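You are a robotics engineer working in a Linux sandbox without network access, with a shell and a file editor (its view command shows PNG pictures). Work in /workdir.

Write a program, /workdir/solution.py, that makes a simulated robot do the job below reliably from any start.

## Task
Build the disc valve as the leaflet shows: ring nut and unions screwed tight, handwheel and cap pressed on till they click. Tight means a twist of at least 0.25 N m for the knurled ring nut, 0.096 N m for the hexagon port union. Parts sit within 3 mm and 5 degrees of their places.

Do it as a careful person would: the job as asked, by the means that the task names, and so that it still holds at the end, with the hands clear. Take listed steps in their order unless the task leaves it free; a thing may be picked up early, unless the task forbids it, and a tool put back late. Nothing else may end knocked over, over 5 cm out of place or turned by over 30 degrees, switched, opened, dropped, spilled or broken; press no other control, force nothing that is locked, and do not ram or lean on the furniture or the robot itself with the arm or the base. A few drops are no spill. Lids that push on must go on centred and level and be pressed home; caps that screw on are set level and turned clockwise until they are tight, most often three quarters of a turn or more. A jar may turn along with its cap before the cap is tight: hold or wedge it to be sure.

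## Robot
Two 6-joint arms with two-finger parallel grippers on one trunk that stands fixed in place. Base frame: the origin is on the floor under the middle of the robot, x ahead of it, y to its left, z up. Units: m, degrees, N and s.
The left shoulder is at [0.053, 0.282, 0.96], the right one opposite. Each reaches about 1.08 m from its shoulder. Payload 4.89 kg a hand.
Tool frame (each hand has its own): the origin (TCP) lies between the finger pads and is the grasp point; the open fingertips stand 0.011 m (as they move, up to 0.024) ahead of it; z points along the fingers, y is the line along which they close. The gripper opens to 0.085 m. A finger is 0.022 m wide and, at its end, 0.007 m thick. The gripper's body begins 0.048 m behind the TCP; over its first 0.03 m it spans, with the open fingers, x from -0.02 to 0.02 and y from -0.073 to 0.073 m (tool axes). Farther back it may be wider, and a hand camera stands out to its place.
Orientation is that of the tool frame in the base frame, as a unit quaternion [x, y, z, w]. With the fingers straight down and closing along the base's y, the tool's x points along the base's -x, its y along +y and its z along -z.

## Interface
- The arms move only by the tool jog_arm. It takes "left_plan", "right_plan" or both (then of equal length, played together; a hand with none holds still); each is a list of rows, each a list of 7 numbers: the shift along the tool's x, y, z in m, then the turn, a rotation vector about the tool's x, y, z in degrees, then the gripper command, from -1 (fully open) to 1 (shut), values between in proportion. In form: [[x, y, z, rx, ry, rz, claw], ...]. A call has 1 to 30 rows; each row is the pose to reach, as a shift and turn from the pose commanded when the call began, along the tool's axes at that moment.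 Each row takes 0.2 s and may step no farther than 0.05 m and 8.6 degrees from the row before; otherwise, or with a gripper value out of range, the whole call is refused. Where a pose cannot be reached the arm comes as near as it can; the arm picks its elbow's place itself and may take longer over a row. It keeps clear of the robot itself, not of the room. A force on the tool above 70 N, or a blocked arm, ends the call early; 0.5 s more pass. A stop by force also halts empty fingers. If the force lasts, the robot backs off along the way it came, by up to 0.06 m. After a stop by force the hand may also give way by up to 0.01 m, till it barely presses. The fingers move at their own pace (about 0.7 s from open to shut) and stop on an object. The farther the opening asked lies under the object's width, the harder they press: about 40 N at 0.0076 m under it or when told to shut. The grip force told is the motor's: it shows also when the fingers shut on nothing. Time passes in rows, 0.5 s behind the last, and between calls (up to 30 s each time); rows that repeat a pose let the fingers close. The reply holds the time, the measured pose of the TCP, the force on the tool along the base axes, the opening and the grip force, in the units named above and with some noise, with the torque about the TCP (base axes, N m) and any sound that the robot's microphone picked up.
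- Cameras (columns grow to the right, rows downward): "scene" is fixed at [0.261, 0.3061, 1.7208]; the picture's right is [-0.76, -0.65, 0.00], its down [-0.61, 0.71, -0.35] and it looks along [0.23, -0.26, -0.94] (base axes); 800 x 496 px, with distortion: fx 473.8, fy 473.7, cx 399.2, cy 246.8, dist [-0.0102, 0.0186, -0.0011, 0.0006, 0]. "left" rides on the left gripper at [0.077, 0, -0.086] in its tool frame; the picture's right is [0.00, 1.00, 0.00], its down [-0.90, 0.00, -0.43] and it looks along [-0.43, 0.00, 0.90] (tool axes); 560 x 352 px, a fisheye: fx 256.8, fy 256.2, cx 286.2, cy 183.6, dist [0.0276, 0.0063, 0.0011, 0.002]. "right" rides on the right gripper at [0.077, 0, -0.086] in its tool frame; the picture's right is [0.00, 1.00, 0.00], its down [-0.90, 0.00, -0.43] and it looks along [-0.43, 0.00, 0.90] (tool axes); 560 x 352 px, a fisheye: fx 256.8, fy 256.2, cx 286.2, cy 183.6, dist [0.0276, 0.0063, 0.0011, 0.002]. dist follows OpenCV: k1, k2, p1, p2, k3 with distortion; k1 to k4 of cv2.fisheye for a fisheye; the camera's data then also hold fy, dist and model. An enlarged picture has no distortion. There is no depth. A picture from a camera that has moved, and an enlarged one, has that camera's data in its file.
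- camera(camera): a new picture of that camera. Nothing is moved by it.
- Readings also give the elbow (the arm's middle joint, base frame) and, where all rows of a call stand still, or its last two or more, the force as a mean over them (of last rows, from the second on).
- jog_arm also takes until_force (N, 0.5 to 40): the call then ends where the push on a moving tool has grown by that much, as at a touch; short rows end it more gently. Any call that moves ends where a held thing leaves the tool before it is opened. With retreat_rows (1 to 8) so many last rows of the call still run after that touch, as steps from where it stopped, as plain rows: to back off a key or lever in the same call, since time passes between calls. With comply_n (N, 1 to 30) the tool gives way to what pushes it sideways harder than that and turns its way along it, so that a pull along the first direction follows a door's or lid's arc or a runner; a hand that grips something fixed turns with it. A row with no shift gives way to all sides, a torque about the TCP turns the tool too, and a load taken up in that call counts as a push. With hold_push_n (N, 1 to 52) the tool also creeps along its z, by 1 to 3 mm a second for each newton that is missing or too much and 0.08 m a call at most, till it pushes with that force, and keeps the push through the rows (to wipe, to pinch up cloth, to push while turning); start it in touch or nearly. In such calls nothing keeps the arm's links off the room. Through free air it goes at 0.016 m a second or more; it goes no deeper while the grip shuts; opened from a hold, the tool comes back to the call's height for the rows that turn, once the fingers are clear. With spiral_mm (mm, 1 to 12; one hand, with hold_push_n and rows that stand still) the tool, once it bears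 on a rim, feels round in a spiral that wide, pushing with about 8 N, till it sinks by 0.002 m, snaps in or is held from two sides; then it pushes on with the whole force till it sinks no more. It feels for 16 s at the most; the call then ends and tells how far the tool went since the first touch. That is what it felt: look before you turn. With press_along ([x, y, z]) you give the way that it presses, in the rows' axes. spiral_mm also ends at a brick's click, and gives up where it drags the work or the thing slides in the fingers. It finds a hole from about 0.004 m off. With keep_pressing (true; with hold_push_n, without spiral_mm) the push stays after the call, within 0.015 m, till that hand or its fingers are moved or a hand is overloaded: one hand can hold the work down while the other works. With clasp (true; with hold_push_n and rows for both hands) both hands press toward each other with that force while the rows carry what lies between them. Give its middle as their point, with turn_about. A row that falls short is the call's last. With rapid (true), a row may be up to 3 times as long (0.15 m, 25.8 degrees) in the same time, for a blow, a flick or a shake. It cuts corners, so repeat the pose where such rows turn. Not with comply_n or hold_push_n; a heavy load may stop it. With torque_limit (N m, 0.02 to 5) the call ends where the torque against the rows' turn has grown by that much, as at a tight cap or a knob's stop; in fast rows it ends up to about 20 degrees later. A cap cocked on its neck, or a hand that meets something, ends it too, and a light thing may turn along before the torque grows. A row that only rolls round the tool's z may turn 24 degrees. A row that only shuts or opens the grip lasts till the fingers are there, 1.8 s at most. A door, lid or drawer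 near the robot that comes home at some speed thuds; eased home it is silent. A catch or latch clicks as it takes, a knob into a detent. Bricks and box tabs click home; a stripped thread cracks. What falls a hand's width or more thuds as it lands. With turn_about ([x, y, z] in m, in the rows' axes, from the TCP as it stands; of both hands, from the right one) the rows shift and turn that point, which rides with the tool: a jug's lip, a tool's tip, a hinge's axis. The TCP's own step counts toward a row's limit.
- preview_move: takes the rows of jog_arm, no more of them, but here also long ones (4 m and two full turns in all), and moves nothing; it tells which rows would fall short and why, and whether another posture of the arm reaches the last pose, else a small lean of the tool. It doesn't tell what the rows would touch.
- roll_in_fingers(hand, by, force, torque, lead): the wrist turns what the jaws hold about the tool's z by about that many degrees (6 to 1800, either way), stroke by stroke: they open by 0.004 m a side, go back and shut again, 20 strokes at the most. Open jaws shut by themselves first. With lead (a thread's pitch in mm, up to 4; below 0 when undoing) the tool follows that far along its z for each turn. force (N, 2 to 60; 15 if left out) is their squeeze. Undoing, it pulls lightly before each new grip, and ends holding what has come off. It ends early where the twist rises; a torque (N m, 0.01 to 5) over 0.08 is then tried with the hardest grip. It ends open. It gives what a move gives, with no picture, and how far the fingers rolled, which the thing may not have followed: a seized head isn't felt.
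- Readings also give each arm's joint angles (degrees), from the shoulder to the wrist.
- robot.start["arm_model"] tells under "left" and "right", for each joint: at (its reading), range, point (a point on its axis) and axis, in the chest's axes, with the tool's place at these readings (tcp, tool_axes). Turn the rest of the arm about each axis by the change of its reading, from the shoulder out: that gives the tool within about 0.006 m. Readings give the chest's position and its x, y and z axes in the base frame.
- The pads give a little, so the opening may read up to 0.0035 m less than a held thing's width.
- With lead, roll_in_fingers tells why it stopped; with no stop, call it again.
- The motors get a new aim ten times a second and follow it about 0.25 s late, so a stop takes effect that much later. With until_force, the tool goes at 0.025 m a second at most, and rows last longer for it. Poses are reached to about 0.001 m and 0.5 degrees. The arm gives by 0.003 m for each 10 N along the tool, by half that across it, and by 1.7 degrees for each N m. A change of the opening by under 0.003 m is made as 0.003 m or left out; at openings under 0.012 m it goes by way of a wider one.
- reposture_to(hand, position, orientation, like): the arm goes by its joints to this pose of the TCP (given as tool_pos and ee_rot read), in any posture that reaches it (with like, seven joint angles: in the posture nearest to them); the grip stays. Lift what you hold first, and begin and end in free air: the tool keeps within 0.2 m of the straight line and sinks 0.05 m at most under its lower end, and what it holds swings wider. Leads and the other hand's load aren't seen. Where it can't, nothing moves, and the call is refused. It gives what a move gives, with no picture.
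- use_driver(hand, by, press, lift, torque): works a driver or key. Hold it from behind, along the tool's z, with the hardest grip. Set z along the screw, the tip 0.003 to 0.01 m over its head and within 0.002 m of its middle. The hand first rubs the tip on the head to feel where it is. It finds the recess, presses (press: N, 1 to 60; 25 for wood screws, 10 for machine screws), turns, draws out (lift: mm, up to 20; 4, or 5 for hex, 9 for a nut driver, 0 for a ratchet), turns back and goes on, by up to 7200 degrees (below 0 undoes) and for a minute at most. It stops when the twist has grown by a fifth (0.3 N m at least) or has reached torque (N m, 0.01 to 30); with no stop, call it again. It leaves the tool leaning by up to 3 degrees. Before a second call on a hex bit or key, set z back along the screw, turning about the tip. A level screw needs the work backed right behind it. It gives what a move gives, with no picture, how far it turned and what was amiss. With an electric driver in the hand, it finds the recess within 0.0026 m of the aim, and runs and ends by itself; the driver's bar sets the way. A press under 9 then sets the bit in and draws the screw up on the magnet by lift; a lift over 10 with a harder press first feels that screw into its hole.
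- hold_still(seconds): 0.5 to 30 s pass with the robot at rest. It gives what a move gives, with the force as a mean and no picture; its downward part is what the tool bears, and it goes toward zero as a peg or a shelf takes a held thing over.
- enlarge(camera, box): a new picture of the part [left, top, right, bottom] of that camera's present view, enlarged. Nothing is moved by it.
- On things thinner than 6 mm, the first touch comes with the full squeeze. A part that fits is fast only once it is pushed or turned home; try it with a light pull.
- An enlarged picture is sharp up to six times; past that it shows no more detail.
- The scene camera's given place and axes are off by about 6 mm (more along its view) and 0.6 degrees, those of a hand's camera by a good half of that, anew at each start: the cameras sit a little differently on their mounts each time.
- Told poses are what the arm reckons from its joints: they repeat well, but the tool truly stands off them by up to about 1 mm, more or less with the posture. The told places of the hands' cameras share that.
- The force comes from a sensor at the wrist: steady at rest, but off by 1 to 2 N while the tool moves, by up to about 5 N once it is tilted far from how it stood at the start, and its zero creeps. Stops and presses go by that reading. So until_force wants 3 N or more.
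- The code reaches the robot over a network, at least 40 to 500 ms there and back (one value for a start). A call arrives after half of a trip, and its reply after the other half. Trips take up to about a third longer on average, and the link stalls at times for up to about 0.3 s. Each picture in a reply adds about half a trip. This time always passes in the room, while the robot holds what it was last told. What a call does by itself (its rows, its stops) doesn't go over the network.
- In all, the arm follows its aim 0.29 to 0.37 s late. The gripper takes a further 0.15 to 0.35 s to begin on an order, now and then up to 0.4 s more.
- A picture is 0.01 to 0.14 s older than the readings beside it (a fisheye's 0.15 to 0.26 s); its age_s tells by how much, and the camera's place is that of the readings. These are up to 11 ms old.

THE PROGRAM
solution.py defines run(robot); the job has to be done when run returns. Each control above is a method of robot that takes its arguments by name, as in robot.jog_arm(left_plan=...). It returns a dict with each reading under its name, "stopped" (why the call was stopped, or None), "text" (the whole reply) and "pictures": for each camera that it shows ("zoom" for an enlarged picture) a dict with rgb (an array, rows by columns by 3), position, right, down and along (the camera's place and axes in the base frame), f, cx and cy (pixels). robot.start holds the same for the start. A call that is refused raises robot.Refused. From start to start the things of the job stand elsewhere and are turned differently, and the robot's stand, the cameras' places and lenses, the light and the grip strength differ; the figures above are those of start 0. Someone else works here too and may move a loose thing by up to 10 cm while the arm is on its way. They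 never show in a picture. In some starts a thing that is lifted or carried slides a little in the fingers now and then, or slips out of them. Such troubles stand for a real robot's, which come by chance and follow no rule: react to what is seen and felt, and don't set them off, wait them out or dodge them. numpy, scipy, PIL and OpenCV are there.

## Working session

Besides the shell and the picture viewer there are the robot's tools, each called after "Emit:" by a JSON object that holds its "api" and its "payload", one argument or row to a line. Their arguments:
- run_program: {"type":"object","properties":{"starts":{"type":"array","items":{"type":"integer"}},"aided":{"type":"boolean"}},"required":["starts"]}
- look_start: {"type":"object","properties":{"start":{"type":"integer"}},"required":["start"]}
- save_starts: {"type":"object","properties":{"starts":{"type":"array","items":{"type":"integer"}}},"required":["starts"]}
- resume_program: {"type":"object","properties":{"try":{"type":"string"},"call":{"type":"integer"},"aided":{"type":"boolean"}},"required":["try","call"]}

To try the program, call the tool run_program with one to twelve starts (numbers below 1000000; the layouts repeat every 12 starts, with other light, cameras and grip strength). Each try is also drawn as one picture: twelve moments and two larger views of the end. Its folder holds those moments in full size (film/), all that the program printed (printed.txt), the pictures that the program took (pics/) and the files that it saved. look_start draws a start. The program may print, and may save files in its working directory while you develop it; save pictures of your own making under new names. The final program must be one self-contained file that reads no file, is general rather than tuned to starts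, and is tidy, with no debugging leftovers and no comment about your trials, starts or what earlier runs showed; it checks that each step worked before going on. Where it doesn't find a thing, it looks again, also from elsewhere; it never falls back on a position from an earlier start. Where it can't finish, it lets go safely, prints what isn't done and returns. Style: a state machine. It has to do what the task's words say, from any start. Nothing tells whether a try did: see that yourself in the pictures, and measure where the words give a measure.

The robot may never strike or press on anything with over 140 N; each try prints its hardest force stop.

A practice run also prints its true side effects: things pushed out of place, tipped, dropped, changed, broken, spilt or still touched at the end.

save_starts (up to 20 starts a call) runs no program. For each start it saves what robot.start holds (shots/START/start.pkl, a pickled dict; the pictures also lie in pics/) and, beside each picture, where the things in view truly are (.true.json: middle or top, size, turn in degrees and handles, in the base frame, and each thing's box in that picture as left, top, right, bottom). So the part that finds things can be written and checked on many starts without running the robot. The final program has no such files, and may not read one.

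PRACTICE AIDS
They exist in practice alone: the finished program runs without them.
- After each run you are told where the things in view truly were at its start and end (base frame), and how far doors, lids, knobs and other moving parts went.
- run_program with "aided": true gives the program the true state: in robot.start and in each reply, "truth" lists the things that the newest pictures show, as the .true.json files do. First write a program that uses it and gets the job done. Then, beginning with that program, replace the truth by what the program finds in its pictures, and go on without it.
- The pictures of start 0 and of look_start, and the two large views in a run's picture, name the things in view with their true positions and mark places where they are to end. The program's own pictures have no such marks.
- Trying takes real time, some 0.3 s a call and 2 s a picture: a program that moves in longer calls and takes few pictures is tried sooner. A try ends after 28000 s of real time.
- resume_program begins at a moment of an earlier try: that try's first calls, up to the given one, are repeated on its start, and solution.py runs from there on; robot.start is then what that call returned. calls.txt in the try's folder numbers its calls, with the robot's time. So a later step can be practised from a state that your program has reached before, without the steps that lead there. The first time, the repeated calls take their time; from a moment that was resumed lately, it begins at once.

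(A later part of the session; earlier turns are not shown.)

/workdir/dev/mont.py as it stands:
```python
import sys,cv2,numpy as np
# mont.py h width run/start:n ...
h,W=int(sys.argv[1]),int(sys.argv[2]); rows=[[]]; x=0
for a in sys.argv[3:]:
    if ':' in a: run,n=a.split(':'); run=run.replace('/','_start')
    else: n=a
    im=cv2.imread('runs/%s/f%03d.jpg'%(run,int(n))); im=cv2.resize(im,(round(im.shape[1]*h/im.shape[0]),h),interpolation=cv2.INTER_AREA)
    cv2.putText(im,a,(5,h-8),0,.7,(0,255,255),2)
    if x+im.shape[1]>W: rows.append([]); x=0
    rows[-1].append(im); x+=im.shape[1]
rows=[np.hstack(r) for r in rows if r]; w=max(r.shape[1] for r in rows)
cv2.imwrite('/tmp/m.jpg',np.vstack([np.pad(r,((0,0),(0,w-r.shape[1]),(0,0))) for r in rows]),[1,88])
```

```bash
cd /workdir; grep -v "screw\|twist_to\|bear_down\|  body True\|part True" runs/026_start15/log.txt | cut -c1-210 | sed -n 141,300p; python3 dev/mont.py 400 1600 026/15:16 17 18 19
```

```text
 772.8 == pick port union call 368 real 1408 rss 441
 780.5     pick 0.46 [-0.2  0.1 -0.1] f076
 784.1     feel False [-0.6 -0.1 -0.1] F [ 0.2 -0.7  0.3]
 785.4 == set_down port union call 373 real 1419 rss 441
 787.0    ! jog_arm stopped in row 6 (right hand): the held thing left the tool; the commanded pose is now the measured one
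 787.0     short go set_down [71.1 89.9]
 787.0 TROUBLE the port union has left the fingers
 787.0 == recover port union call 374 real 1421 rss 441
 791.1 == survey port union call 377 real 1424 rss 441
 800.5     stock eaflet 59, e body 75, e case 89,  board 76,  board 57, dwheel 56,  gauge 47,  gauge 39, cap 45,  union 42
 800.5     f077
 800.5 == inspect port union call 387 real 1447 rss 441
 812.5     close 0.52 f078 moved [-0.8 -0.2 -0.9] tilt 90 foot -0.5  true d[-0.1  0.1 -0. ] tilt 90
 812.5     plan w27+14 lean 0 rest tilt 90
 812.5 == pick port union call 391 real 1462 rss 442
 822.7     pick 0.48 [ 0.2  0.2 -0. ] f079
 826.0     feel False [ 0.4 -0.2  0.3] F [-0.1 -0.3 -0.4]
 827.5 == set_down port union call 396 real 1475 rss 442
 832.9     held True 0.62 f080 [-0.9  0.2  1.3] 0.4 deg w 26.7  true d[-0.6 -0.9 -1.9] tilt 90
 837.3     feel False [-0.3  0.5  0.2] F [-0.4 -0.7  0.9]
 840.4 == inspect port union call 402 real 1497 rss 442
 844.2     close 0.43 f081 moved [0.6 1.  1.2] tilt 90 foot 15.2  true d[ 0.2 -0.3 -0.2] tilt 90
 844.2     plan w20+14 lean 55 rest tilt 0
 844.2 == pick port union call 406 real 1507 rss 442
 854.1     pick 0.47 [-0.1  0.   0. ] f082
 857.7     feel False [-0.8 -0.6  0.1] F [ 0.  -0.4  0.5]
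 859.0 == set_down port union call 411 real 1518 rss 442
 863.2     held True 0.64 f083 [ 0.  -0.9  0.4] 0.6 deg w 19.5  true d[ 0.2 -0.8 -0.2] tilt 0
 868.5    ! jog_arm stopped in row 5 (right hand): the force on the tool changed by as much as was asked; the commanded pose now l
 868.5     feel True [-0.1  0.1  1.8] F [ 0.9 -0.5 -0.3]
 871.5 == inspect port union call 417 real 1534 rss 442
 877.0     close 0.62 f084 moved [-0.6  0.3  0.5] tilt 0 foot 16.3  true d[ 0.3 -0.5  0.3] tilt 0
 877.0     plan w13+14 lean 0 fit
 877.0 == pick port union call 421 real 1541 rss 442
 880.3     pick 0.67 [0.3 0.1 0. ] f085
 883.9     feel False [-0.3  0.1 -0.2] F [ 0.  -0.4 -0.4]
 885.4 == place port union call 426 real 1550 rss 442
 894.0     held True 0.68 f086 [-0.3  0.1  0.6] 0.2 deg w 12.4  true d[-0.3 -0.6 -0.4] tilt 0
 897.9     feel False [-0.2 -0.   1.7] F [-1.  -1.2  5.3]
 906.8     place True yaw -178.3>-114.3 z 64.3 F [-0.5 -1.   5.2] T 0.018 w 12.4
 909.7 == check port union call 436 real 1601 rss 442
 926.8     feel False [-0.4  0.5  0.3] F [ 0.3 -1.2 -0.1]
 943.3     feel False [-0.2  0.  -0.4] F [-0.1 -0.3  0. ]
 963.4     feel False [-0.1 -0.2 -0.8] F [-0.2 -0.4 -0.3]
 979.9     feel False [-0.1 -0.3 -0.3] F [ 0.3 -0.6  0.5]
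 992.1    ! jog_arm stopped in row 5 (right hand): the torque grew by the amount asked; the commanded pose is now the measured one
 997.9 == line_up port union call 478 real 1787 rss 442
1007.1 == tighten port union call 480 real 1793 rss 443
1013.7     feel False [0.1 0.4 0.2] F [ 0.2 -0.4  0.6]
1043.1 == check port union call 504 real 1872 rss 443
1047.4 == inspect handwheel call 507 real 1881 rss 443
1053.7     close 0.80 f100 moved [-0.5 -0.5  0.3] tilt 0 foot 15.6  true d[ 0.5 -0.7 -0.4] tilt 0
1053.7     plan w42+14 lean 0 fit
1053.7 == pick handwheel call 511 real 1888 rss 443
1057.3     pick 0.06 [ 0.3 -0.4  0.1] f101
1057.3 == inspect handwheel call 514 real 1893 rss 443
1061.5     close 0.55 f102 moved [-27.6 -22.4  18.5] tilt 100 foot 20.5  true d[-111.1  -54.1   18.1] tilt 0
1061.5 == inspect handwheel call 518 real 1903 rss 444
1070.4     close 0.12 f103 moved [-0.7 25.3 -9.4] tilt 90 foot 12.3  true d[-111.8  -28.8    8.8] tilt 0
1070.4 TROUBLE the handwheel is not where it was
1070.4 == recover handwheel call 522 real 1917 rss 444
1079.5 == survey handwheel call 524 real 1922 rss 444
1087.4     stock eaflet 60, e body 77, e case 86,  board 77,  board 57, dwheel 75,  gauge 41,  gauge 35, cap 52
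1087.4     f104
1087.4 == inspect handwheel call 534 real 1942 rss 444
1098.3     close 0.67 f105 moved [-0.7 -0.2  0.9] tilt 0 foot 15.7  true d[-0.3 -0.8 -0.3] tilt 0
1098.3     plan w42+14 lean 0 fit
1098.3 == pick handwheel call 538 real 1951 rss 444
1100.4     pick 0.85 [0.1 0.  0.1] f106
1103.8     feel False [0.6 0.3 0.5] F [-0.4 -0.4 -0.2]
1105.8 == place handwheel call 542 real 1958 rss 444
1109.8     held True 0.75 f107 [-0.7 -0.4  0.2] 0.3 deg w 41.8  true d[-0.2 -0.5 -1.1] tilt 0
1114.3     feel False [ 0.2 -0.1  1.8] F [-1.7  1.5  2.8]
1117.0 == check handwheel call 549 real 1976 rss 444
1119.3 == press handwheel call 552 real 1982 rss 444
1128.1    ! jog_arm stopped in row 4 (right hand): the force on the tool changed by as much as was asked; the commanded pose now l
1128.1     feel True [0.1 0.2 3.6] F [-0.5 -0.7  1.5]
1133.3    ! jog_arm  heard: snap
1136.6     short glide <genexpr> [14.8  0. ]
1137.7 == check handwheel call 561 real 2011 rss 444
1139.3 == inspect cap call 564 real 2016 rss 444
1146.2     close 0.57 f113 moved [ 1.  -1.1  0. ] tilt 7 foot 7.6  true d[299.6 213.1   7.6] tilt 0
1146.2 TROUBLE the cap cannot be grasped where it lies
1146.2 == recover cap call 568 real 2094 rss 463
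1179.2 == survey cap call 570 real 2117 rss 463
1188.3     stock eaflet 59, e body 75, e case 84,  board 76,  board 55,  gauge 43,  gauge 42, cap 47
1188.3     f114
1188.3 == inspect cap call 580 real 2138 rss 463
1196.5     close 0.49 f115 moved [ 2.7 -0.9  3.9] tilt 180 foot 12.3  true d[300.6 212.8  11.4] tilt 0
1196.5 TROUBLE the cap cannot be grasped where it lies
1196.5 == recover cap call 584 real 2154 rss 463
1205.8 == survey cap call 586 real 2162 rss 463
1205.8 TROUBLE there is no free way for the hand
1205.8 == recover cap call 586 real 2162 rss 463
1208.8 == survey cap call 588 real 2165 rss 463
1208.8 TROUBLE there is no free way for the hand
1208.8 == recover cap call 588 real 2165 rss 463
1210.8     short glide <genexpr> [40.1  0. ]
1212.2     short glide <genexpr> [24.7  0.6]
1213.3     short glide <genexpr> [17.7  0.6]
1213.3 == survey cap call 592 real 2169 rss 463
1213.3 TROUBLE there is no free way for the hand
1213.3 == recover cap call 592 real 2169 rss 463
1215.6     short glide <genexpr> [31.2  0.5]
1216.7     short glide <genexpr> [23.8  0.6]
1217.8     short glide <genexpr> [17.1  0.9]
1217.8 == survey cap call 596 real 2173 rss 463
1217.8 TROUBLE there is no free way for the hand
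1217.8 == recover cap call 596 real 2173 rss 463
1220.1     short glide <genexpr> [30.9  0.2]
1221.2     short glide <genexpr> [23.6  0.7]
1222.4     short glide <genexpr> [16.9  0.8]
1222.4 == survey cap call 600 real 2178 rss 463
1222.4 TROUBLE there is no free way for the hand
1222.4 == recover cap call 600 real 2178 rss 463
1224.8 == survey cap call 602 real 2181 rss 463
1236.4     stock eaflet 62, e body 75, e case 83,  board 78,  board 54,  gauge 43,  gauge 39, cap 78
1236.4     f116
1236.4 == inspect cap call 613 real 2206 rss 463
1254.8     close 0.76 f117 moved [ 2.   0.5 -8.8] tilt 0 foot -0.4  true d[ 0.3 -0.2 -1.4] tilt 0
1254.8     plan w24+14 lean 0 fit
1254.8 == pick cap call 618 real 2227 rss 463
1264.2     pick 0.84 [-0.1 -0.1  0.2] f118
1267.5     feel False [ 0.   0.7 -0.1] F [-0.2 -0.5  0.7]
1269.0 == place cap call 623 real 2240 rss 463
1274.2     held True 0.52 f119 [-0.7  0.5  0.3] 0.5 deg w 23.9  true d[-0.1 -0.4 -1.5] tilt 0
1278.5     feel False [-0.5  0.5  0.5] F [0.1 0.5 2.5]
1281.0 == check cap call 630 real 2261 rss 463
1283.4 == press cap call 633 real 2267 rss 463
1290.5    ! jog_arm stopped in row 4 (right hand): the force on the tool changed by as much as was asked; the commanded pose now l
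1290.5     feel True [0.  0.2 3.8] F [-0.1 -0.6  2. ]
1294.7    ! jog_arm  heard: snap
1298.0     short glide <genexpr> [7.4 0.4]
1298.9 == check cap call 642 real 2300 rss 463
1300.5 == finish  call 645 real 2305 rss 463
```

View /tmp/m.jpg

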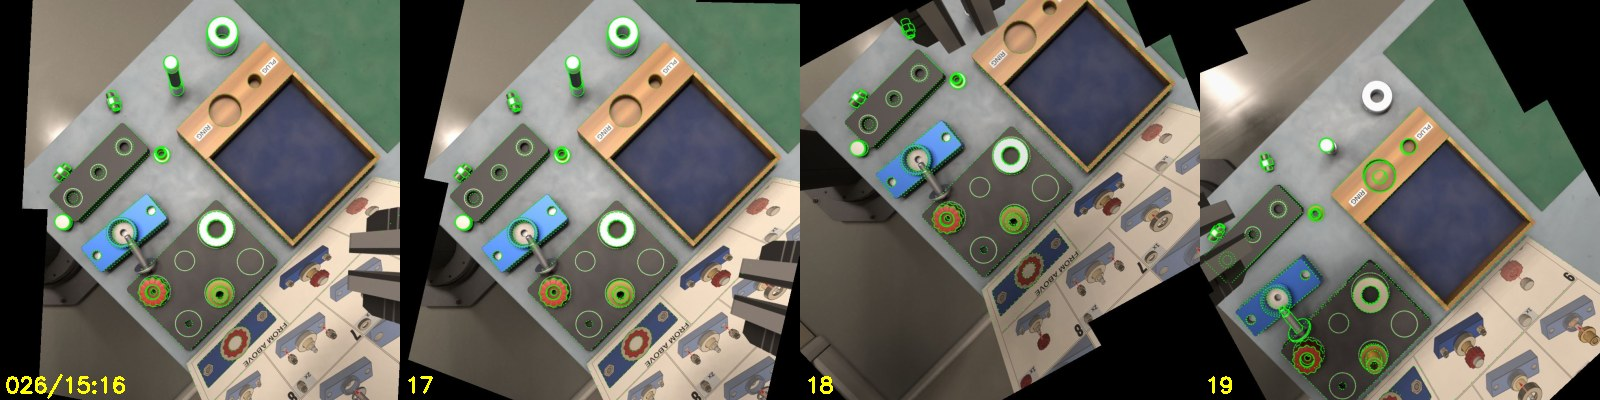

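```bash
cd /workdir; for s in 17 29 25 30; do echo "--- $s"; grep -v "screw\|twist_to\|bear_down\|  body True\|part True" runs/026_start$s/log.txt | cut -c1-200 | grep -B7 -A9 TROUBLE; done; grep -h "short\|blocked\|passed its" runs/026_start*/log.txt | grep -v genexpr | cut -c1-150; head -30 runs/026_start15/calls.txt | cut -c1-200; ls runs/026_start15/pics | head -8
```

```text
--- 17
 620.9 == inspect port union call 315 real 1153 rss 344
 627.9     close 0.52 f068 moved [-0.3 -0.2  0.4] tilt 90 foot -0.5  true d[ 0.1  0.  -0.1] tilt 90
 627.9     plan w27+14 lean 0 rest tilt 90
 627.9 == pick port union call 319 real 1166 rss 344
 639.2     pick 0.02 [-0.1  0.1  0. ] f069
 639.2 == inspect port union call 322 real 1176 rss 344
 650.0     close 0.10 f070 moved [-16.4  25.5   6.9] tilt 27 foot 0.7  true d[ 11.7 -23.4   6.8] tilt 90
 650.0 TROUBLE the port union is not where it was
 650.0 == recover port union call 327 real 1189 rss 344
 655.5 == survey port union call 329 real 1192 rss 344
 666.0     stock eaflet 63, e body 78, e case 88,  board 78,  board 59, dwheel 67,  gauge 52,  gauge 47, cap 69,  union 38
 666.0     f071
 666.0 == inspect port union call 339 real 1215 rss 369
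 676.2     close 0.50 f072 moved [-2.3  3.5 -0.5] tilt 90 foot -0.3  true d[-0.4  0.2  0.1] tilt 90
 676.2     plan w20+14 lean 35 rest tilt 0
 676.2 == pick port union call 343 real 1228 rss 369
 684.5     pick 0.70 [ 0.  -0.3  0. ] f073
--- 29
 607.8    ! jog_arm stopped in row 6 (left hand): the torque grew by the amount asked; the commanded pose is now the measured one
 613.8 == line_up port union call 282 real 1131 rss 358
 621.7 == tighten port union call 284 real 1135 rss 358
 629.0     feel False [-0.5  0.1 -0.2] F [ 1.  -0.2  0.1]
 651.3 == check port union call 303 real 1186 rss 358
 655.6 == inspect port union call 306 real 1197 rss 358
 666.1     close 0.17 f069 moved [-3.2 -6.6  6.5] tilt 157 foot 2.0  true d[110.3 111.8   8.3] tilt 90
 666.1 TROUBLE the port union is not where it was
 666.1 == recover port union call 310 real 1209 rss 358
 672.0 == survey port union call 312 real 1212 rss 358
 681.4     stock eaflet 64, e body 75, e case 85,  board 77,  board 57, dwheel 67,  gauge 52,  gauge 45, cap 64,  union 41
 681.4     f070
 681.4 == inspect port union call 322 real 1235 rss 360
 700.2     close 0.50 f071 moved [-0.5 -0.5 -1. ] tilt 90 foot -1.0  true d[-0.3 -0.  -0.4] tilt 90
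 700.2     plan w27+14 lean 0 rest tilt 90
 700.2 == pick port union call 327 real 1254 rss 360
 708.0     pick 0.53 [0.6 0.3 0. ] f072
--- 25
 149.7     feel False [0.  0.2 0. ] F [ 0.  -0.2  0.5]
 151.1 == place bearing call 74 real 274 rss 358
 154.5     held True 0.64 f022 [-0.1  0.1  0.1] 0.6 deg w 16.8  true d[-0.4  0.4  1.3] tilt 0
 161.4     feel False [0.  0.4 0.2] F [ 0.4 -0.6  0.1]
 163.9 == check bearing call 81 real 294 rss 358
 166.5 == inspect bonnet call 84 real 300 rss 358
 172.1     close 0.53 f026 moved [-0.5  0.2 -0.9] tilt 114 foot -0.6  true d[-0.4  0.5 -0.1] tilt 114
 172.1 TROUBLE the bonnet cannot be grasped where it lies
 172.1 == recover bonnet call 88 real 324 rss 358
 190.0 == survey bonnet call 90 real 333 rss 358
 199.4     stock eaflet 63, e body 75, e case 87,  board 74,  board 70, dwheel 61, bonnet 49,  gauge LOST, ng nut 77,  gauge 38, cap 60,  union 45,  union 30
 199.4     f027
 199.4 == inspect bonnet call 100 real 352 rss 358
 209.3     close 0.50 f028 moved [0.  0.  0.1] tilt 114 foot 0.4  true d[-0.3  0.6  0.8] tilt 114
 209.3     plan w29+14 lean 24 rest tilt 114
 209.3 == pick bonnet call 104 real 377 rss 358
 232.4     pick 0.62 [ 1.1 -0.2  0.3] f029
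--- 30
 417.5 == inspect port union call 208 real 795 rss 345
 422.9     close 0.51 f049 moved [ 1.  -5.1 -9.4] tilt 90 foot -1.3  true d[-0.1 -0.   0.9] tilt 90
 422.9     plan w20+14 lean 45 rest tilt 0
 422.9 == pick port union call 212 real 807 rss 345
 437.1     pick 0.38 [ 0.2 -0.3 -0.1] f050
 440.1    ! jog_arm stopped in row 11 (left hand): the force on the tool changed by as much as was asked; the commanded pose now l
 440.1     feel True [-0.   0.4 12.5] F [ 1.3 -0.3  1.9]
 440.1 TROUBLE the fingers met something above the port union
 440.1 == recover port union call 217 real 821 rss 345
 442.8 == survey port union call 219 real 824 rss 345
 456.9     stock eaflet 64, e body 72, e case 87,  board 76,  board 53, dwheel 64,  gauge 47,  gauge 39, cap 55,  union 34,  union 41
 456.9     f051
 456.9 == inspect port union call 230 real 845 rss 345
 469.7     close 0.45 f052 moved [-6.9 26.8  0.4] tilt 90 foot -0.3  true d[ 0.  -0.2  1.9] tilt 90
 469.7 == inspect port union call 235 real 863 rss 345
 478.4     close 0.41 f053 moved [-0.  -0.2 -0.5] tilt 90 foot -0.8  true d[-0.  -0.4  1.4] tilt 90
 478.4     plan w20+14 lean 45 rest tilt 0
--
 624.7    ! jog_arm stopped in row 5 (left hand): the torque grew by the amount asked; the commanded pose is now the measured one
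 630.5 == line_up port union call 313 real 1149 rss 345
 637.4 == tighten port union call 315 real 1153 rss 345
 644.1     feel False [-0.1 -0.  -0.7] F [-0.7 -0.5  0.4]
 671.3 == check port union call 338 real 1222 rss 345
 675.5 == inspect port union call 341 real 1230 rss 345
 690.8     close 0.10 f074 moved [-19.1 -22.4   1. ] tilt 0 foot -2.6  true d[-209.4   47.3  -18.8] tilt 0
 690.8 TROUBLE the port union is not where it was
 690.8 == recover port union call 346 real 1248 rss 345
 696.1 == survey port union call 348 real 1252 rss 345
 704.8     stock eaflet 65, e body 71, e case 87,  board 76,  board 53, dwheel 62,  gauge 51,  gauge 39, cap 56,  union 38
 704.8     f075
 704.8 == inspect port union call 358 real 1273 rss 358
 719.9     close 0.51 f076 moved [0.2 3.1 1. ] tilt 90 foot -1.1  true d[ 0.2 -0.1  1.1] tilt 90
 719.9     plan w20+14 lean 45 rest tilt 0
 719.9 == pick port union call 363 real 1288 rss 358
 726.6     pick 0.58 [-0.4 -0.2 -0.4] f077
 116.0     short go place [8.7 0.2]
 787.0     short go set_down [71.1 89.9]
1 1.8 s jog_arm
2 3.7 s jog_arm
3 3.7 s camera
4 6.4 s jog_arm
5 9.5 s jog_arm
6 9.6 s enlarge
7 25.1 s jog_arm
8 28.0 s jog_arm
9 28.1 s enlarge
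10 30.9 s jog_arm
11 30.9 s enlarge
12 34.3 s jog_arm
13 34.4 s enlarge
14 39.5 s jog_arm
15 39.5 s enlarge
16 47.3 s jog_arm
17 47.3 s enlarge
18 52.1 s jog_arm
19 52.2 s enlarge
20 52.3 s enlarge
21 52.4 s enlarge
22 52.5 s enlarge
23 56.8 s jog_arm
24 56.8 s enlarge
25 56.9 s enlarge
26 57.0 s enlarge
27 57.1 s enlarge
28 76.2 s jog_arm
29 76.3 s enlarge
30 78.3 s jog_arm
000_left.json
000_left.png
000_right.json
000_right.png
000_scene.json
000_scene.png
003_scene.json
003_scene.png
```

```bash
cd /workdir; cat src/d_vision.py; cat dev/ld.py dev/stats.py
```

```text
# ---------------------------------------------------------------- pictures and edge fitting

FINE = [1.2, 0.7, 0.4, 0.25]  # how far (mm) edges are sought in the rounds of a close fit


def in_sight(points, eye, solids):
    """Which points have none of the solids between them and the eye."""
    free = np.ones(len(points), bool)
    if not len(points):
        return free
    middle = points.mean(0)
    spread = np.linalg.norm(points - middle, axis=1).max()
    steps = np.geomspace(1.5 * MM, max(norm(eye - middle) - 0.04, 0.02), 28)
    sight = points[:, None] + unit(eye - points)[:, None] * steps[:, None]
    for shape, pose in solids:
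        near = np.linalg.norm(sight.mean(0) - pose @ shape.middle, axis=1) < shape.size + spread
        if near.any():
            free[free] = shape.distance(pose.inv @ sight[free][:, near]).min(1) > -0.3 * MM
    return free


class View:
    """An undistorted picture with its camera's pose, and the things known to stand in it."""

    DIRECTIONS = 12

    def __init__(self, rgb, f, centre, camera, blockers=()):
        self.rgb = np.asarray(rgb, np.float32)
        self.f, self.centre = f, np.asarray(centre, float)
        self.camera, self.blockers = camera, list(blockers)
        tone, light = cv2.GaussianBlur(self.rgb, (0, 0), 0.9), cv2.GaussianBlur(self.rgb, (0, 0), 6) + 24
        self.slopes = [cv2.Sobel(tone, cv2.CV_32F, *d, ksize=3, scale=1 / 8) / light for d in ((1, 0), (0, 1))]
        self.grain = float(np.median(np.linalg.norm(self.slopes[0][::3, ::3], axis=2)))
        self.shown = cv2.erode(np.uint8(self.rgb.max(2) > 0), np.ones((5, 5)), borderValue=0) > 0
        self.smaller = None

    def coarse(self, point, pixel_size):
        """This view, halved as often as keeps its pixels at that point under the given size."""
        if 2 * self.pixel_size(point) > pixel_size or min(self.rgb.shape[:2]) < 60:
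            return self
        if self.smaller is None:
            rows, columns = (n // 2 for n in self.rgb.shape[:2])
            rgb = self.rgb[:2 * rows, :2 * columns].reshape(rows, 2, columns, 2, 3).mean((1, 3))
            self.smaller = View(rgb, self.f / 2, (self.centre - 0.5) / 2, self.camera)
        self.smaller.camera, self.smaller.blockers = self.camera, self.blockers
        return self.smaller.coarse(point, pixel_size)

    def project(self, points):
        local = self.camera.inv @ points
        return self.f * local[..., :2] / np.maximum(local[..., 2:], 1e-3) + self.centre

    def cells(self, pixels):
        """The rows and columns of these pixels, kept within the picture."""
        return tuple(np.clip(np.round(pixels[..., 1 - k]), 0, self.shown.shape[k] - 1).astype(np.int32)
                     for k in (0, 1))

    def shows(self, point):
        return self.shown[self.cells(self.project(point))] and in_sight(point[None], self.camera.p, self.blockers)[0]

    def pixel_size(self, point):
        return max((self.camera.inv @ point)[2], 0.03) / self.f

    def visible_edges(self, shape, pose, others, most=400):
        """The shape's edge points that this view shows, and their normals in the picture.

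        Of points that fall together in the picture, only the nearest counts.
        """
        eye, size = pose.inv @ self.camera.p, self.pixel_size(pose.p)
        local, tangents = shape.edges(eye)
        pixels = self.project(pose @ local)
        along = self.project(pose @ (local + 1e-4 * tangents)) - pixels
        order = np.argsort(np.linalg.norm(local - eye, axis=1))
        order = order[np.linalg.norm(along[order], axis=1) > 0.3e-4 / size]
        tiles = np.round(pixels[order] / max(1.5, 0.7 * MM / size)) @ [1, 1e4]
        kept = np.sort(order[np.unique(tiles, return_index=True)[1]])
        kept = kept[np.linspace(0, len(kept) - 1, min(most, len(kept))).astype(int)]
        steps = np.geomspace(0.5 * MM, 2 * shape.size, 26)
        sight = local[kept, None] + unit(eye - local[kept])[:, None] * steps[:, None]
        kept = kept[shape.distance(sight).min(1) > -0.1 * MM]
        if others is not None:
            kept = kept[self.shown[self.cells(pixels[kept])]]
            kept = kept[in_sight(pose @ local[kept], self.camera.p, [*self.blockers, *others])]
        return pose @ local[kept], unit(along[kept, ::-1] * [1, -1])

    def strength(self, slope):
        return slope ** 2 / (slope ** 2 + (5 * self.grain + 0.006) ** 2)

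    def edge_maps(self):
        """For each direction of the normal, how much more an edge shows than round about."""
        gx, gy = self.slopes
        xx, xy, yy = (gx * gx).sum(2), (gx * gy).sum(2), (gy * gy).sum(2)
        maps = []
        for k in range(self.DIRECTIONS):
            nx, ny, _ = level(180 * k / self.DIRECTIONS).tolist()
            across = np.maximum(xx * nx * nx + 2 * xy * nx * ny + yy * ny * ny, 0)
            aside, across = xx + yy - across, np.sqrt(across)
            weight = self.strength(across) * np.exp(-aside / (0.35 * across + self.grain) ** 2)
            maps.append((weight - 0.6 * cv2.GaussianBlur(weight, (0, 0), 4)) * self.shown)
        return np.float32(maps)

    def votes(self, maps, shape, pose, shifts):
        """How well the shape's edges lie on the maps when it is shifted in y (rows) and x (columns).

        The view has to look straight down.
        """
        points, normals = self.visible_edges(shape, pose, None, 140)
        moves = (self.f / (self.camera.p[2] - points[:, 2]))[:, None, None] * shifts[:, None] * [1, -1]
        rows, columns = self.cells(self.project(points)[:, None] + moves)
        layers = np.round(np.arctan2(*normals.T[::-1]) / np.pi * self.DIRECTIONS).astype(np.int32) % self.DIRECTIONS
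        rows = (layers[:, None] * maps.shape[1] + rows) * maps.shape[2]
        return sum(maps.take(rows[k:k + 20, :, None] + columns[k:k + 20, None, :]).sum(0)
                   for k in range(0, len(points) + 1, 20)) / (len(points) + 3)

    def cover(self, shape, pose):
        """The mask of the pixels within the shape's outline."""
        hull = cv2.convexHull(np.round(self.project(pose @ shape.skin)).astype(np.int32))
        return cv2.fillConvexPoly(np.zeros(self.shown.shape, np.uint8), hull, 1) > 0

    def tracing(self, shape, pose):
        """The mask of the pixels near the shape's edges."""
        marks = np.ones(self.shown.shape, np.uint8)
        marks[self.cells(self.project(self.visible_edges(shape, pose, None, 2000)[0]))] = 0
        return cv2.distanceTransform(marks, cv2.DIST_L2, 3) * self.pixel_size(pose.p) < 2.8 * MM

    def match(self, points, normals, blur):
        """How far (pixels) each edge point should move along its normal, and how sure that is."""
        reach = math.ceil(2.5 * blur) + 1
        offsets = np.arange(-reach, reach + 1, dtype=np.float32)
        grid = (self.project(points)[:, None] + normals[:, None] * offsets[:, None]).astype(np.float32)
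        gx, gy = (cv2.remap(s, grid, None, cv2.INTER_LINEAR) for s in self.slopes)
        nx, ny = normals.T[:, :, None, None]
        across = np.linalg.norm(gx * nx + gy * ny, axis=2)
        aside = np.linalg.norm(gy * nx - gx * ny, axis=2)[:, 1:-1]
        before, here, after = across[:, :-2], across[:, 1:-1], across[:, 2:]
        peak = (here > before) & (here >= after)
        offsets = offsets[1:-1] + peak * 0.5 * (before - after) / np.minimum(before - 2 * here + after, -1e-9)
        weight = peak * self.strength(here) * np.exp(-(aside / (0.35 * here + self.grain)) ** 2
                                                     - 0.5 * (offsets / blur) ** 2)
        return (weight ** 2 * offsets).sum(1) / ((weight ** 2).sum(1) + 1e-12), weight.max(1)


def to_pixels(picture, rays):
    """Where a picture shows these directions of its camera's frame."""
    if picture.get("model") == "fisheye":
        off = np.arctan2(np.hypot(rays[..., 0], rays[..., 1]), rays[..., 2])
        bent = off * (1 + sum(k * off ** (2 * n + 2) for n, k in enumerate(picture["dist"])))
        flat = bent[..., None] * unit(rays[..., :2])
    else:
        flat = rays[..., :2] / np.maximum(rays[..., 2:], 1e-3)
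    focal_lengths = np.float32([picture["f"], picture.get("fy", picture["f"])])
    return flat * focal_lengths + np.float32([picture["cx"], picture["cy"]])


def overhead(pictures, camera, target, reach, pixel_size):
    """Joins pictures from one camera pose into a view straight down on the square round the target."""
    down, count = Pose(np.diag([1.0, -1.0, -1.0]), camera.p), round(2 * reach / pixel_size)
    offset = down.inv @ target
    f, centre = offset[2] / pixel_size, count / 2 - offset[:2] / pixel_size
    grid = np.stack(np.meshgrid(np.arange(count), np.arange(count)), -1) - centre
    rays = np.dstack([grid, np.full((count, count), f)]).astype(np.float32) @ np.float32(down.R.T @ camera.R)
    rgb = np.zeros((count, count, 3), np.float32)
    for picture in pictures:
        pixels = to_pixels(picture, rays).astype(np.float32)
        tile = cv2.remap(np.float32(picture["rgb"]) + 1, pixels, None, cv2.INTER_LINEAR)
        inset = np.minimum(pixels, np.float32(picture["rgb"].shape[1::-1]) - 1 - pixels).min(2)
        both = (inset > 0) & (rgb[..., 1] > 0)
        if both.sum() > 1000:
            tile *= np.median(rgb[both][::7] / tile[both][::7], axis=0)
        share = np.where(both, np.minimum(inset / 25, 1), inset > 0)[..., None]
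        rgb += share * (tile - rgb)
    return View(rgb, f, centre, down)


def stances(shape, tilts, heights):
    """Poses of the shape with its middle over the origin and its lowest point at one of the heights."""
    step = min(15.0, math.degrees(5 * MM / shape.size))
    poses = []
    for tilt in tilts:
        sine = math.sin(math.radians(tilt))
        yaws = np.linspace(0, 360, max(1, math.ceil(360 * sine / step - 0.01)), endpoint=False)
        spins = np.arange(0, shape.period, shape.yaw_step) if shape.period else [0]
        for yaw, spin in itertools.product(yaws, spins):
            R = turn(UP, yaw) @ turn([0, 1, 0], tilt) @ turn(UP, spin)
            x, y, _ = R @ shape.middle
            poses += [Pose(R, [-x, -y, height - (shape.skin @ R[2]).min()]) for height in heights]
    return poses


def busy_spots(views, maps, size, ground, reach, count):
    """The places at which the views' maps hold edges of many directions within a ball of this size."""
    step = 2 * MM
    line = np.arange(-reach, reach, step)
    places = ground + np.stack(np.meshgrid(line, line, [14 * MM]), -1)[:, :, 0]
    total, witnesses = np.zeros(places.shape[:2]), np.zeros(places.shape[:2])
    for view, layers in zip(views, maps):
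        layers = np.array([cv2.GaussianBlur(np.maximum(layer, 0), (0, 0), 0.5 * size / view.pixel_size(ground))
                           for layer in layers])
        cells = view.cells(view.project(places))
        layers = layers[:, cells[0], cells[1]]
        aligned = sum(np.exp(2j * np.pi * k / len(layers)) * layer for k, layer in enumerate(layers))
        total += (layers.sum(0) - np.abs(aligned)) * view.shown[cells]
        witnesses += view.shown[cells]
    total /= np.maximum(witnesses, 1)
    peaks = (total == ndimage.maximum_filter(total, round(2 * size / step))) & (total > 0.1 * total.max())
    return places[peaks][np.argsort(-total[peaks])[:count]] - 14 * MM * UP


def scan(shape, poses, views, maps, spot, reach, step):
    """Each pose's best placing within reach of the spot, with its votes: the best first."""
    shifts = np.arange(-reach, reach + step / 2, step)
    found = []
    for pose in poses:
        votes = sum(view.votes(layers, shape, pose.shifted(spot), shifts) for view, layers in zip(views, maps))
        row, column = np.unravel_index(votes.argmax(), votes.shape)
        found.append((votes[row, column], pose.shifted(spot + [shifts[column], shifts[row], 0])))
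    return sorted(found, key=lambda pair: -pair[0])


def distinct(found, count):
    """The first few poses of a scan that differ in their axes."""
    best = []
    for _, pose in found:
        if len(best) < count and all(angle(other.z, pose.z) > 25 for other in best):
            best.append(pose)
    return best


def refine(shape, pose, views, blurs, slack, others=()):
    """Fits the shape's edges to the views, from coarse to fine; gives the pose and a score (0 to 1).

    blurs (mm) tell how far edges are sought in each round. slack holds the spread that is expected
    round the prior pose: in mm along the three axes, then in degrees about them.
    """
    prior = pose
    stiffness = np.diag(1 / (np.array(slack) * ([MM] * 3 + [math.radians(1)] * 3)) ** 2)
    for blur in blurs:
        sights = [view.coarse(pose @ shape.middle, blur * MM / 1.2) for view in views]
        sights = [(view, *view.visible_edges(shape, pose, others)) for view in sights]
        sights = [(view, pose.inv @ points, normals) for view, points, normals in sights if len(points) > 10]
        if not sights:
            return pose, 0.0
        for _ in range(3):
            middle = pose @ shape.middle
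            drift = np.concatenate([middle - prior @ shape.middle,
                                    Rotation.from_matrix(pose.R @ prior.R.T).as_rotvec()])
            matrix, vector, weights = stiffness.copy(), -stiffness @ drift, []
            for view, local, normals in sights:
                points, size = pose @ local, view.pixel_size(middle)
                width = max(1.2, blur * MM / size)
                pull, weight = view.match(points, normals, width)
                seen = view.camera.inv @ points
                slope = np.column_stack([normals, -np.sum(normals * seen[:, :2], 1) / seen[:, 2]])
                slope = (view.f * slope / seen[:, 2:]) @ view.camera.R.T
                rows = np.hstack([slope, np.cross(points - middle, slope)])
                trust = weight * 40 / len(points) / max(0.5 * width, 0.1 * MM / size) ** 2
                matrix += rows.T @ (rows * trust[:, None])
                vector += rows.T @ (pull * trust)
                weights.append(weight)
            step = np.linalg.solve(matrix, vector)
            pose = pose.turned(Rotation.from_rotvec(step[3:]).as_matrix(), middle).shifted(step[:3])
    weights = np.concatenate(weights)
    thirds = np.clip(np.concatenate([local[:, 2] for _, local, _ in sights]) * 3 // shape.height, 0, 2)
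    means = [(weights[thirds == k].sum() + 8 * weights.mean()) / ((thirds == k).sum() + 8) for k in range(3)]
    return pose, float(0.7 * weights.mean() + 0.3 * min(means))


def best_fit(shape, guesses, views, blurs, slack, others=()):
    """The best that comes of refining each of the guesses."""
    return max((refine(shape, guess, views, blurs, slack, others) for guess in guesses), key=lambda fit: fit[1])


def blue_spots(view, height):
    """Where a view straight down shows blue patches at that height, those of the valve body's size first."""
    tones = np.log(cv2.GaussianBlur(view.rgb, (0, 0), 1) + 8)
    red, green, blue = np.moveaxis(tones - np.median(tones[view.shown], axis=0), 2, 0)
    scale, rated = (view.camera.p[2] - height) / view.f, []
    for least in (0.5, 0.8, 1.1):
        mask = np.uint8((blue - red > least) & (blue - green > 0.4 * least))
        for outline in cv2.findContours(mask, cv2.RETR_EXTERNAL, cv2.CHAIN_APPROX_SIMPLE)[0]:
            middle, sides, _ = cv2.minAreaRect(outline)
            misfit = np.abs(np.log((np.sort(sides) + 1) * scale / [0.055, 0.135])).sum()
            rated.append((misfit, view.camera @ (scale * np.array([*(middle - view.centre), view.f]))))
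    spots = []
    for misfit, spot in sorted(rated, key=lambda pair: pair[0]):
        if misfit < 1.2 and all(norm(spot - other) > 40 * MM for other in spots):
            spots.append(spot)
    return spots[:4]


def solve_mount(mount, sightings, marks):
    """The camera's pose on the hand, from (tool pose, pose in the camera) pairs of one thing."""
    thing = sightings[0][0] @ mount @ sightings[0][1]

    def misses(x):
        there = thing.nudged(x[6:]) @ marks
        gaps = [((tool @ mount.nudged(x[:6]) @ seen) @ marks - there).ravel() for tool, seen in sightings]
        return np.concatenate(gaps + [0.05 * x[:3], 0.03 * x[3:6]]) / MM

    answer = optimize.least_squares(misses, np.zeros(12), loss="soft_l1", f_scale=0.3, x_scale=MM)
    return mount.nudged(answer.x[:6]), thing.nudged(answer.x[6:]), float(np.sqrt(np.mean(answer.fun ** 2)))


def solve_camera(camera, points, rays):
    """The camera's pose, near the given one, from which the points lie on these rays of its frame."""
    def misses(x):
        local = camera.nudged(x).inv @ points
        return np.concatenate([np.cross(local, rays).ravel(), 0.4 * x[:3], 0.06 * x[3:]]) / MM

    return camera.nudged(optimize.least_squares(misses, np.zeros(6), loss="soft_l1", f_scale=0.5, x_scale=MM).x)
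import pickle,glob,json,sys,os
os.chdir('/tmp')
exec(''.join(open(f).read() for f in sorted(glob.glob('/workdir/src/*.py'))))
_h=open('/workdir/dev/hook.py').read()
exec(_h[:_h.index('def _err')])
def load(run,call):
    n,root,memo,_=pickle.load(open('/workdir/runs/%s/st_%04d.pkl'%(run,call),'rb')); return n,_dec(root,memo,{},None)
import re,glob,sys,collections,numpy as np
D=collections.defaultdict(list)
for f in sorted(sum([glob.glob('runs/%s_start*/log.txt'%r) for r in sys.argv[1:]],[])):
    kind=None
    for l in open(f):
        m=re.search(r'== \w+ (.*) call',l)
        if m: kind=m.group(1); continue
        m=re.search(r' (close|held|part|pick|body) (True |False )?(0\.\d+)',l)
        if not m: continue
        d=re.search(r'true d\[([^\]]*)\]',l); e=np.linalg.norm([float(x) for x in d.group(1).split()]) if d else -1
        t=re.search(r'tilt (\d+)',l); lying=m.group(1)=='close' and t and int(t.group(1))>40
        D[m.group(1),kind if m.group(1)!='body' else '', 'lying' if lying else ''].append((float(m.group(3)),e,f.split('/')[1][:3]+'/'+f.split('/')[1][9:]+':'+re.search(r'f\d\d\d',l).group(0)))
for k in sorted(D):
    g=sorted(s for s,e,_ in D[k] if e<3.5); b=[(s,round(e),w) for s,e,w in D[k] if e>=3.5]
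    print(k,len(g),'low',g[:4],'med',np.median(g) if g else None,'BAD' if b else '',b if b else '')
```

```bash
cd /workdir; python3 dev/mont.py 330 1660 026/30:49 50 52 53 74 026/25:26 28 29; python3 dev/stats.py 023 024 026 | cut -c1-420; grep -A24 "209.3 == pick" runs/026_start25/log.txt | cut -c1-160
```

```text
('body', '', '') 713 low [0.58, 0.58, 0.59, 0.59] med 0.73 BAD [(0.21, 12, '023/2:f065')]
('close', 'bearing', '') 22 low [0.57, 0.6, 0.62, 0.63] med 0.67  
('close', 'bonnet', '') 24 low [0.61, 0.63, 0.64, 0.65] med 0.67  
('close', 'bonnet', 'lying') 10 low [0.49, 0.49, 0.5, 0.51] med 0.535  
('close', 'cap', '') 20 low [0.51, 0.65, 0.66, 0.68] med 0.74 BAD [(0.57, 368, '026/15:f113')]
('close', 'cap', 'lying') 0 low [] med None BAD [(0.49, 368, '026/15:f115')]
('close', 'handwheel', '') 21 low [0.6, 0.64, 0.64, 0.67] med 0.73  
('close', 'handwheel', 'lying') 0 low [] med None BAD [(0.55, 125, '026/15:f102'), (0.12, 116, '026/15:f103')]
('close', 'port union', '') 45 low [0.46, 0.48, 0.5, 0.57] med 0.62 BAD [(0.29, 15, '024/15:f056'), (0.1, 27, '026/17:f070'), (0.1, 215, '026/30:f074')]
('close', 'port union', 'lying') 71 low [0.41, 0.43, 0.43, 0.44] med 0.5 BAD [(0.54, 19, '024/15:f051'), (0.38, 278, '024/15:f059'), (0.13, 151, '024/15:f081'), (0.48, 16, '024/26:f068'), (0.08, 142, '024/26:f070'), (0.11, 181, '024/26:f072'), (0.17, 157, '026/29:f069')]
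('close', 'ring nut', '') 22 low [0.58, 0.62, 0.63, 0.65] med 0.71  
('close', 'seat', '') 21 low [0.53, 0.54, 0.59, 0.63] med 0.71  
('close', 'seat', 'lying') 1 low [0.68] med 0.68  
('close', 'spindle', '') 23 low [0.53, 0.54, 0.55, 0.56] med 0.58  
('close', 'spindle', 'lying') 1 low [0.55] med 0.55  
('held', 'bearing', '') 22 low [0.56, 0.58, 0.58, 0.6] med 0.635  
('held', 'bonnet', '') 31 low [0.6, 0.63, 0.63, 0.65] med 0.76  
('held', 'cap', '') 20 low [0.48, 0.5, 0.51, 0.52] med 0.55  
('held', 'handwheel', '') 20 low [0.6, 0.6, 0.61, 0.64] med 0.72  
('held', 'port union', '') 101 low [0.45, 0.46, 0.47, 0.48] med 0.62 BAD [(0.6, 7, '023/7:f053'), (0.63, 5, '024/23:f056'), (0.59, 6, '024/26:f048'), (0.6, 4, '026/17:f051')]
('held', 'ring nut', '') 21 low [0.65, 0.65, 0.66, 0.66] med 0.69  
('held', 'seat', '') 24 low [0.64, 0.64, 0.64, 0.64] med 0.685  
('held', 'spindle', '') 22 low [0.44, 0.48, 0.48, 0.49] med 0.575  
('part', 'bearing', '') 22 low [0.68, 0.7, 0.7, 0.74] med 0.785  
('part', 'bonnet', '') 21 low [0.69, 0.7, 0.71, 0.72] med 0.77  
('part', 'cap', '') 40 low [0.72, 0.72, 0.73, 0.73] med 0.82  
('part', 'handwheel', '') 40 low [0.75, 0.75, 0.77, 0.77] med 0.84  
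('part', 'port union', '') 246 low [0.6, 0.6, 0.6, 0.6] med 0.73  
('part', 'ring nut', '') 105 low [0.59, 0.6, 0.61, 0.62] med 0.76  
('part', 'seat', '') 24 low [0.59, 0.6, 0.62, 0.69] med 0.74  
('part', 'spindle', '') 21 low [0.54, 0.54, 0.56, 0.58] med 0.66  
('pick', 'bearing', '') 21 low [0.63, 0.65, 0.68, 0.68] med 0.7  
('pick', 'bonnet', '') 31 low [0.51, 0.62, 0.63, 0.65] med 0.73  
('pick', 'cap', '') 20 low [0.68, 0.68, 0.68, 0.71] med 0.755  
('pick', 'handwheel', '') 21 low [0.06, 0.67, 0.69, 0.7] med 0.82  
('pick', 'port union', '') 112 low [0.02, 0.38, 0.42, 0.45] med 0.595  
('pick', 'ring nut', '') 21 low [0.74, 0.75, 0.75, 0.75] med 0.83  
('pick', 'seat', '') 22 low [0.71, 0.72, 0.72, 0.72] med 0.755  
('pick', 'spindle', '') 24 low [0.59, 0.59, 0.6, 0.6] med 0.64  
 209.3 == pick bonnet call 104 real 377 rss 358
 232.4     pick 0.62 [ 1.1 -0.2  0.3] f029
 236.0     feel False [-0.2  0.6 -0.1] F [ 0.3 -0.8  0.7]
 237.6 == set_down bonnet call 109 real 395 rss 358
 246.8     held True 0.69 f030 [ 0.4  0.  -0.3] 0.8 deg w 29.6  true d[-0.4  0.6  0.9] tilt 113
 250.2     feel False [0.5 0.4 1.2] F [-1.1 -0.7  2.1]
 253.3 == inspect bonnet call 116 real 420 rss 358
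 258.5     close 0.57 f031 moved [-1.2 -0.6  1.6] tilt 114 foot 16.9  true d[-0.   0.   1.2] tilt 114
 258.5     plan w41+14 lean 50 rest tilt 12
 258.5 == pick bonnet call 120 real 433 rss 358
 268.2     pick 0.65 [-0.4  0.8 -1.2] f032
 271.9     feel False [-0.5  0.2  0.2] F [-1.1 -0.4  0.2]
 274.1 == set_down bonnet call 125 real 450 rss 358
 278.5     held True 0.83 f033 [1.2 0.2 1.2] 0.3 deg w 40.3  true d[0.8 0.6 1.5] tilt 12
 283.6    ! jog_arm stopped in row 5 (right hand): the force on the tool changed by as much as was asked; the commanded pose now l
 283.6     feel True [ 0.2 -0.   2.9] F [ 0.4 -0.8  2. ]
 286.7 == inspect bonnet call 131 real 471 rss 358
 290.8     close 0.65 f034 moved [-1.8 -0.  -1.3] tilt 0 foot 15.6  true d[-0.2  0.   0.1] tilt 0
 290.8     plan w24+14 lean 0 fit
 290.8 == pick bonnet call 135 real 479 rss 358
 294.3     pick 0.72 [ 0.2 -0.2  0.4] f035
 297.9     feel False [ 0.7 -0.3  0.4] F [ 0.1 -0.3  1. ]
 299.6 == place bonnet call 140 real 488 rss 358
 303.4     held True 0.66 f036 [-0.1 -0.1 -0.7] 0.3 deg w 23.9  true d[ 0.4 -0.1  1.3] tilt 0
 303.4     body True 0.79 f037 [ 0.4 -0.6  0.3] 46.2  true d[ 0.  -0.4  1. ] tilt 0
```

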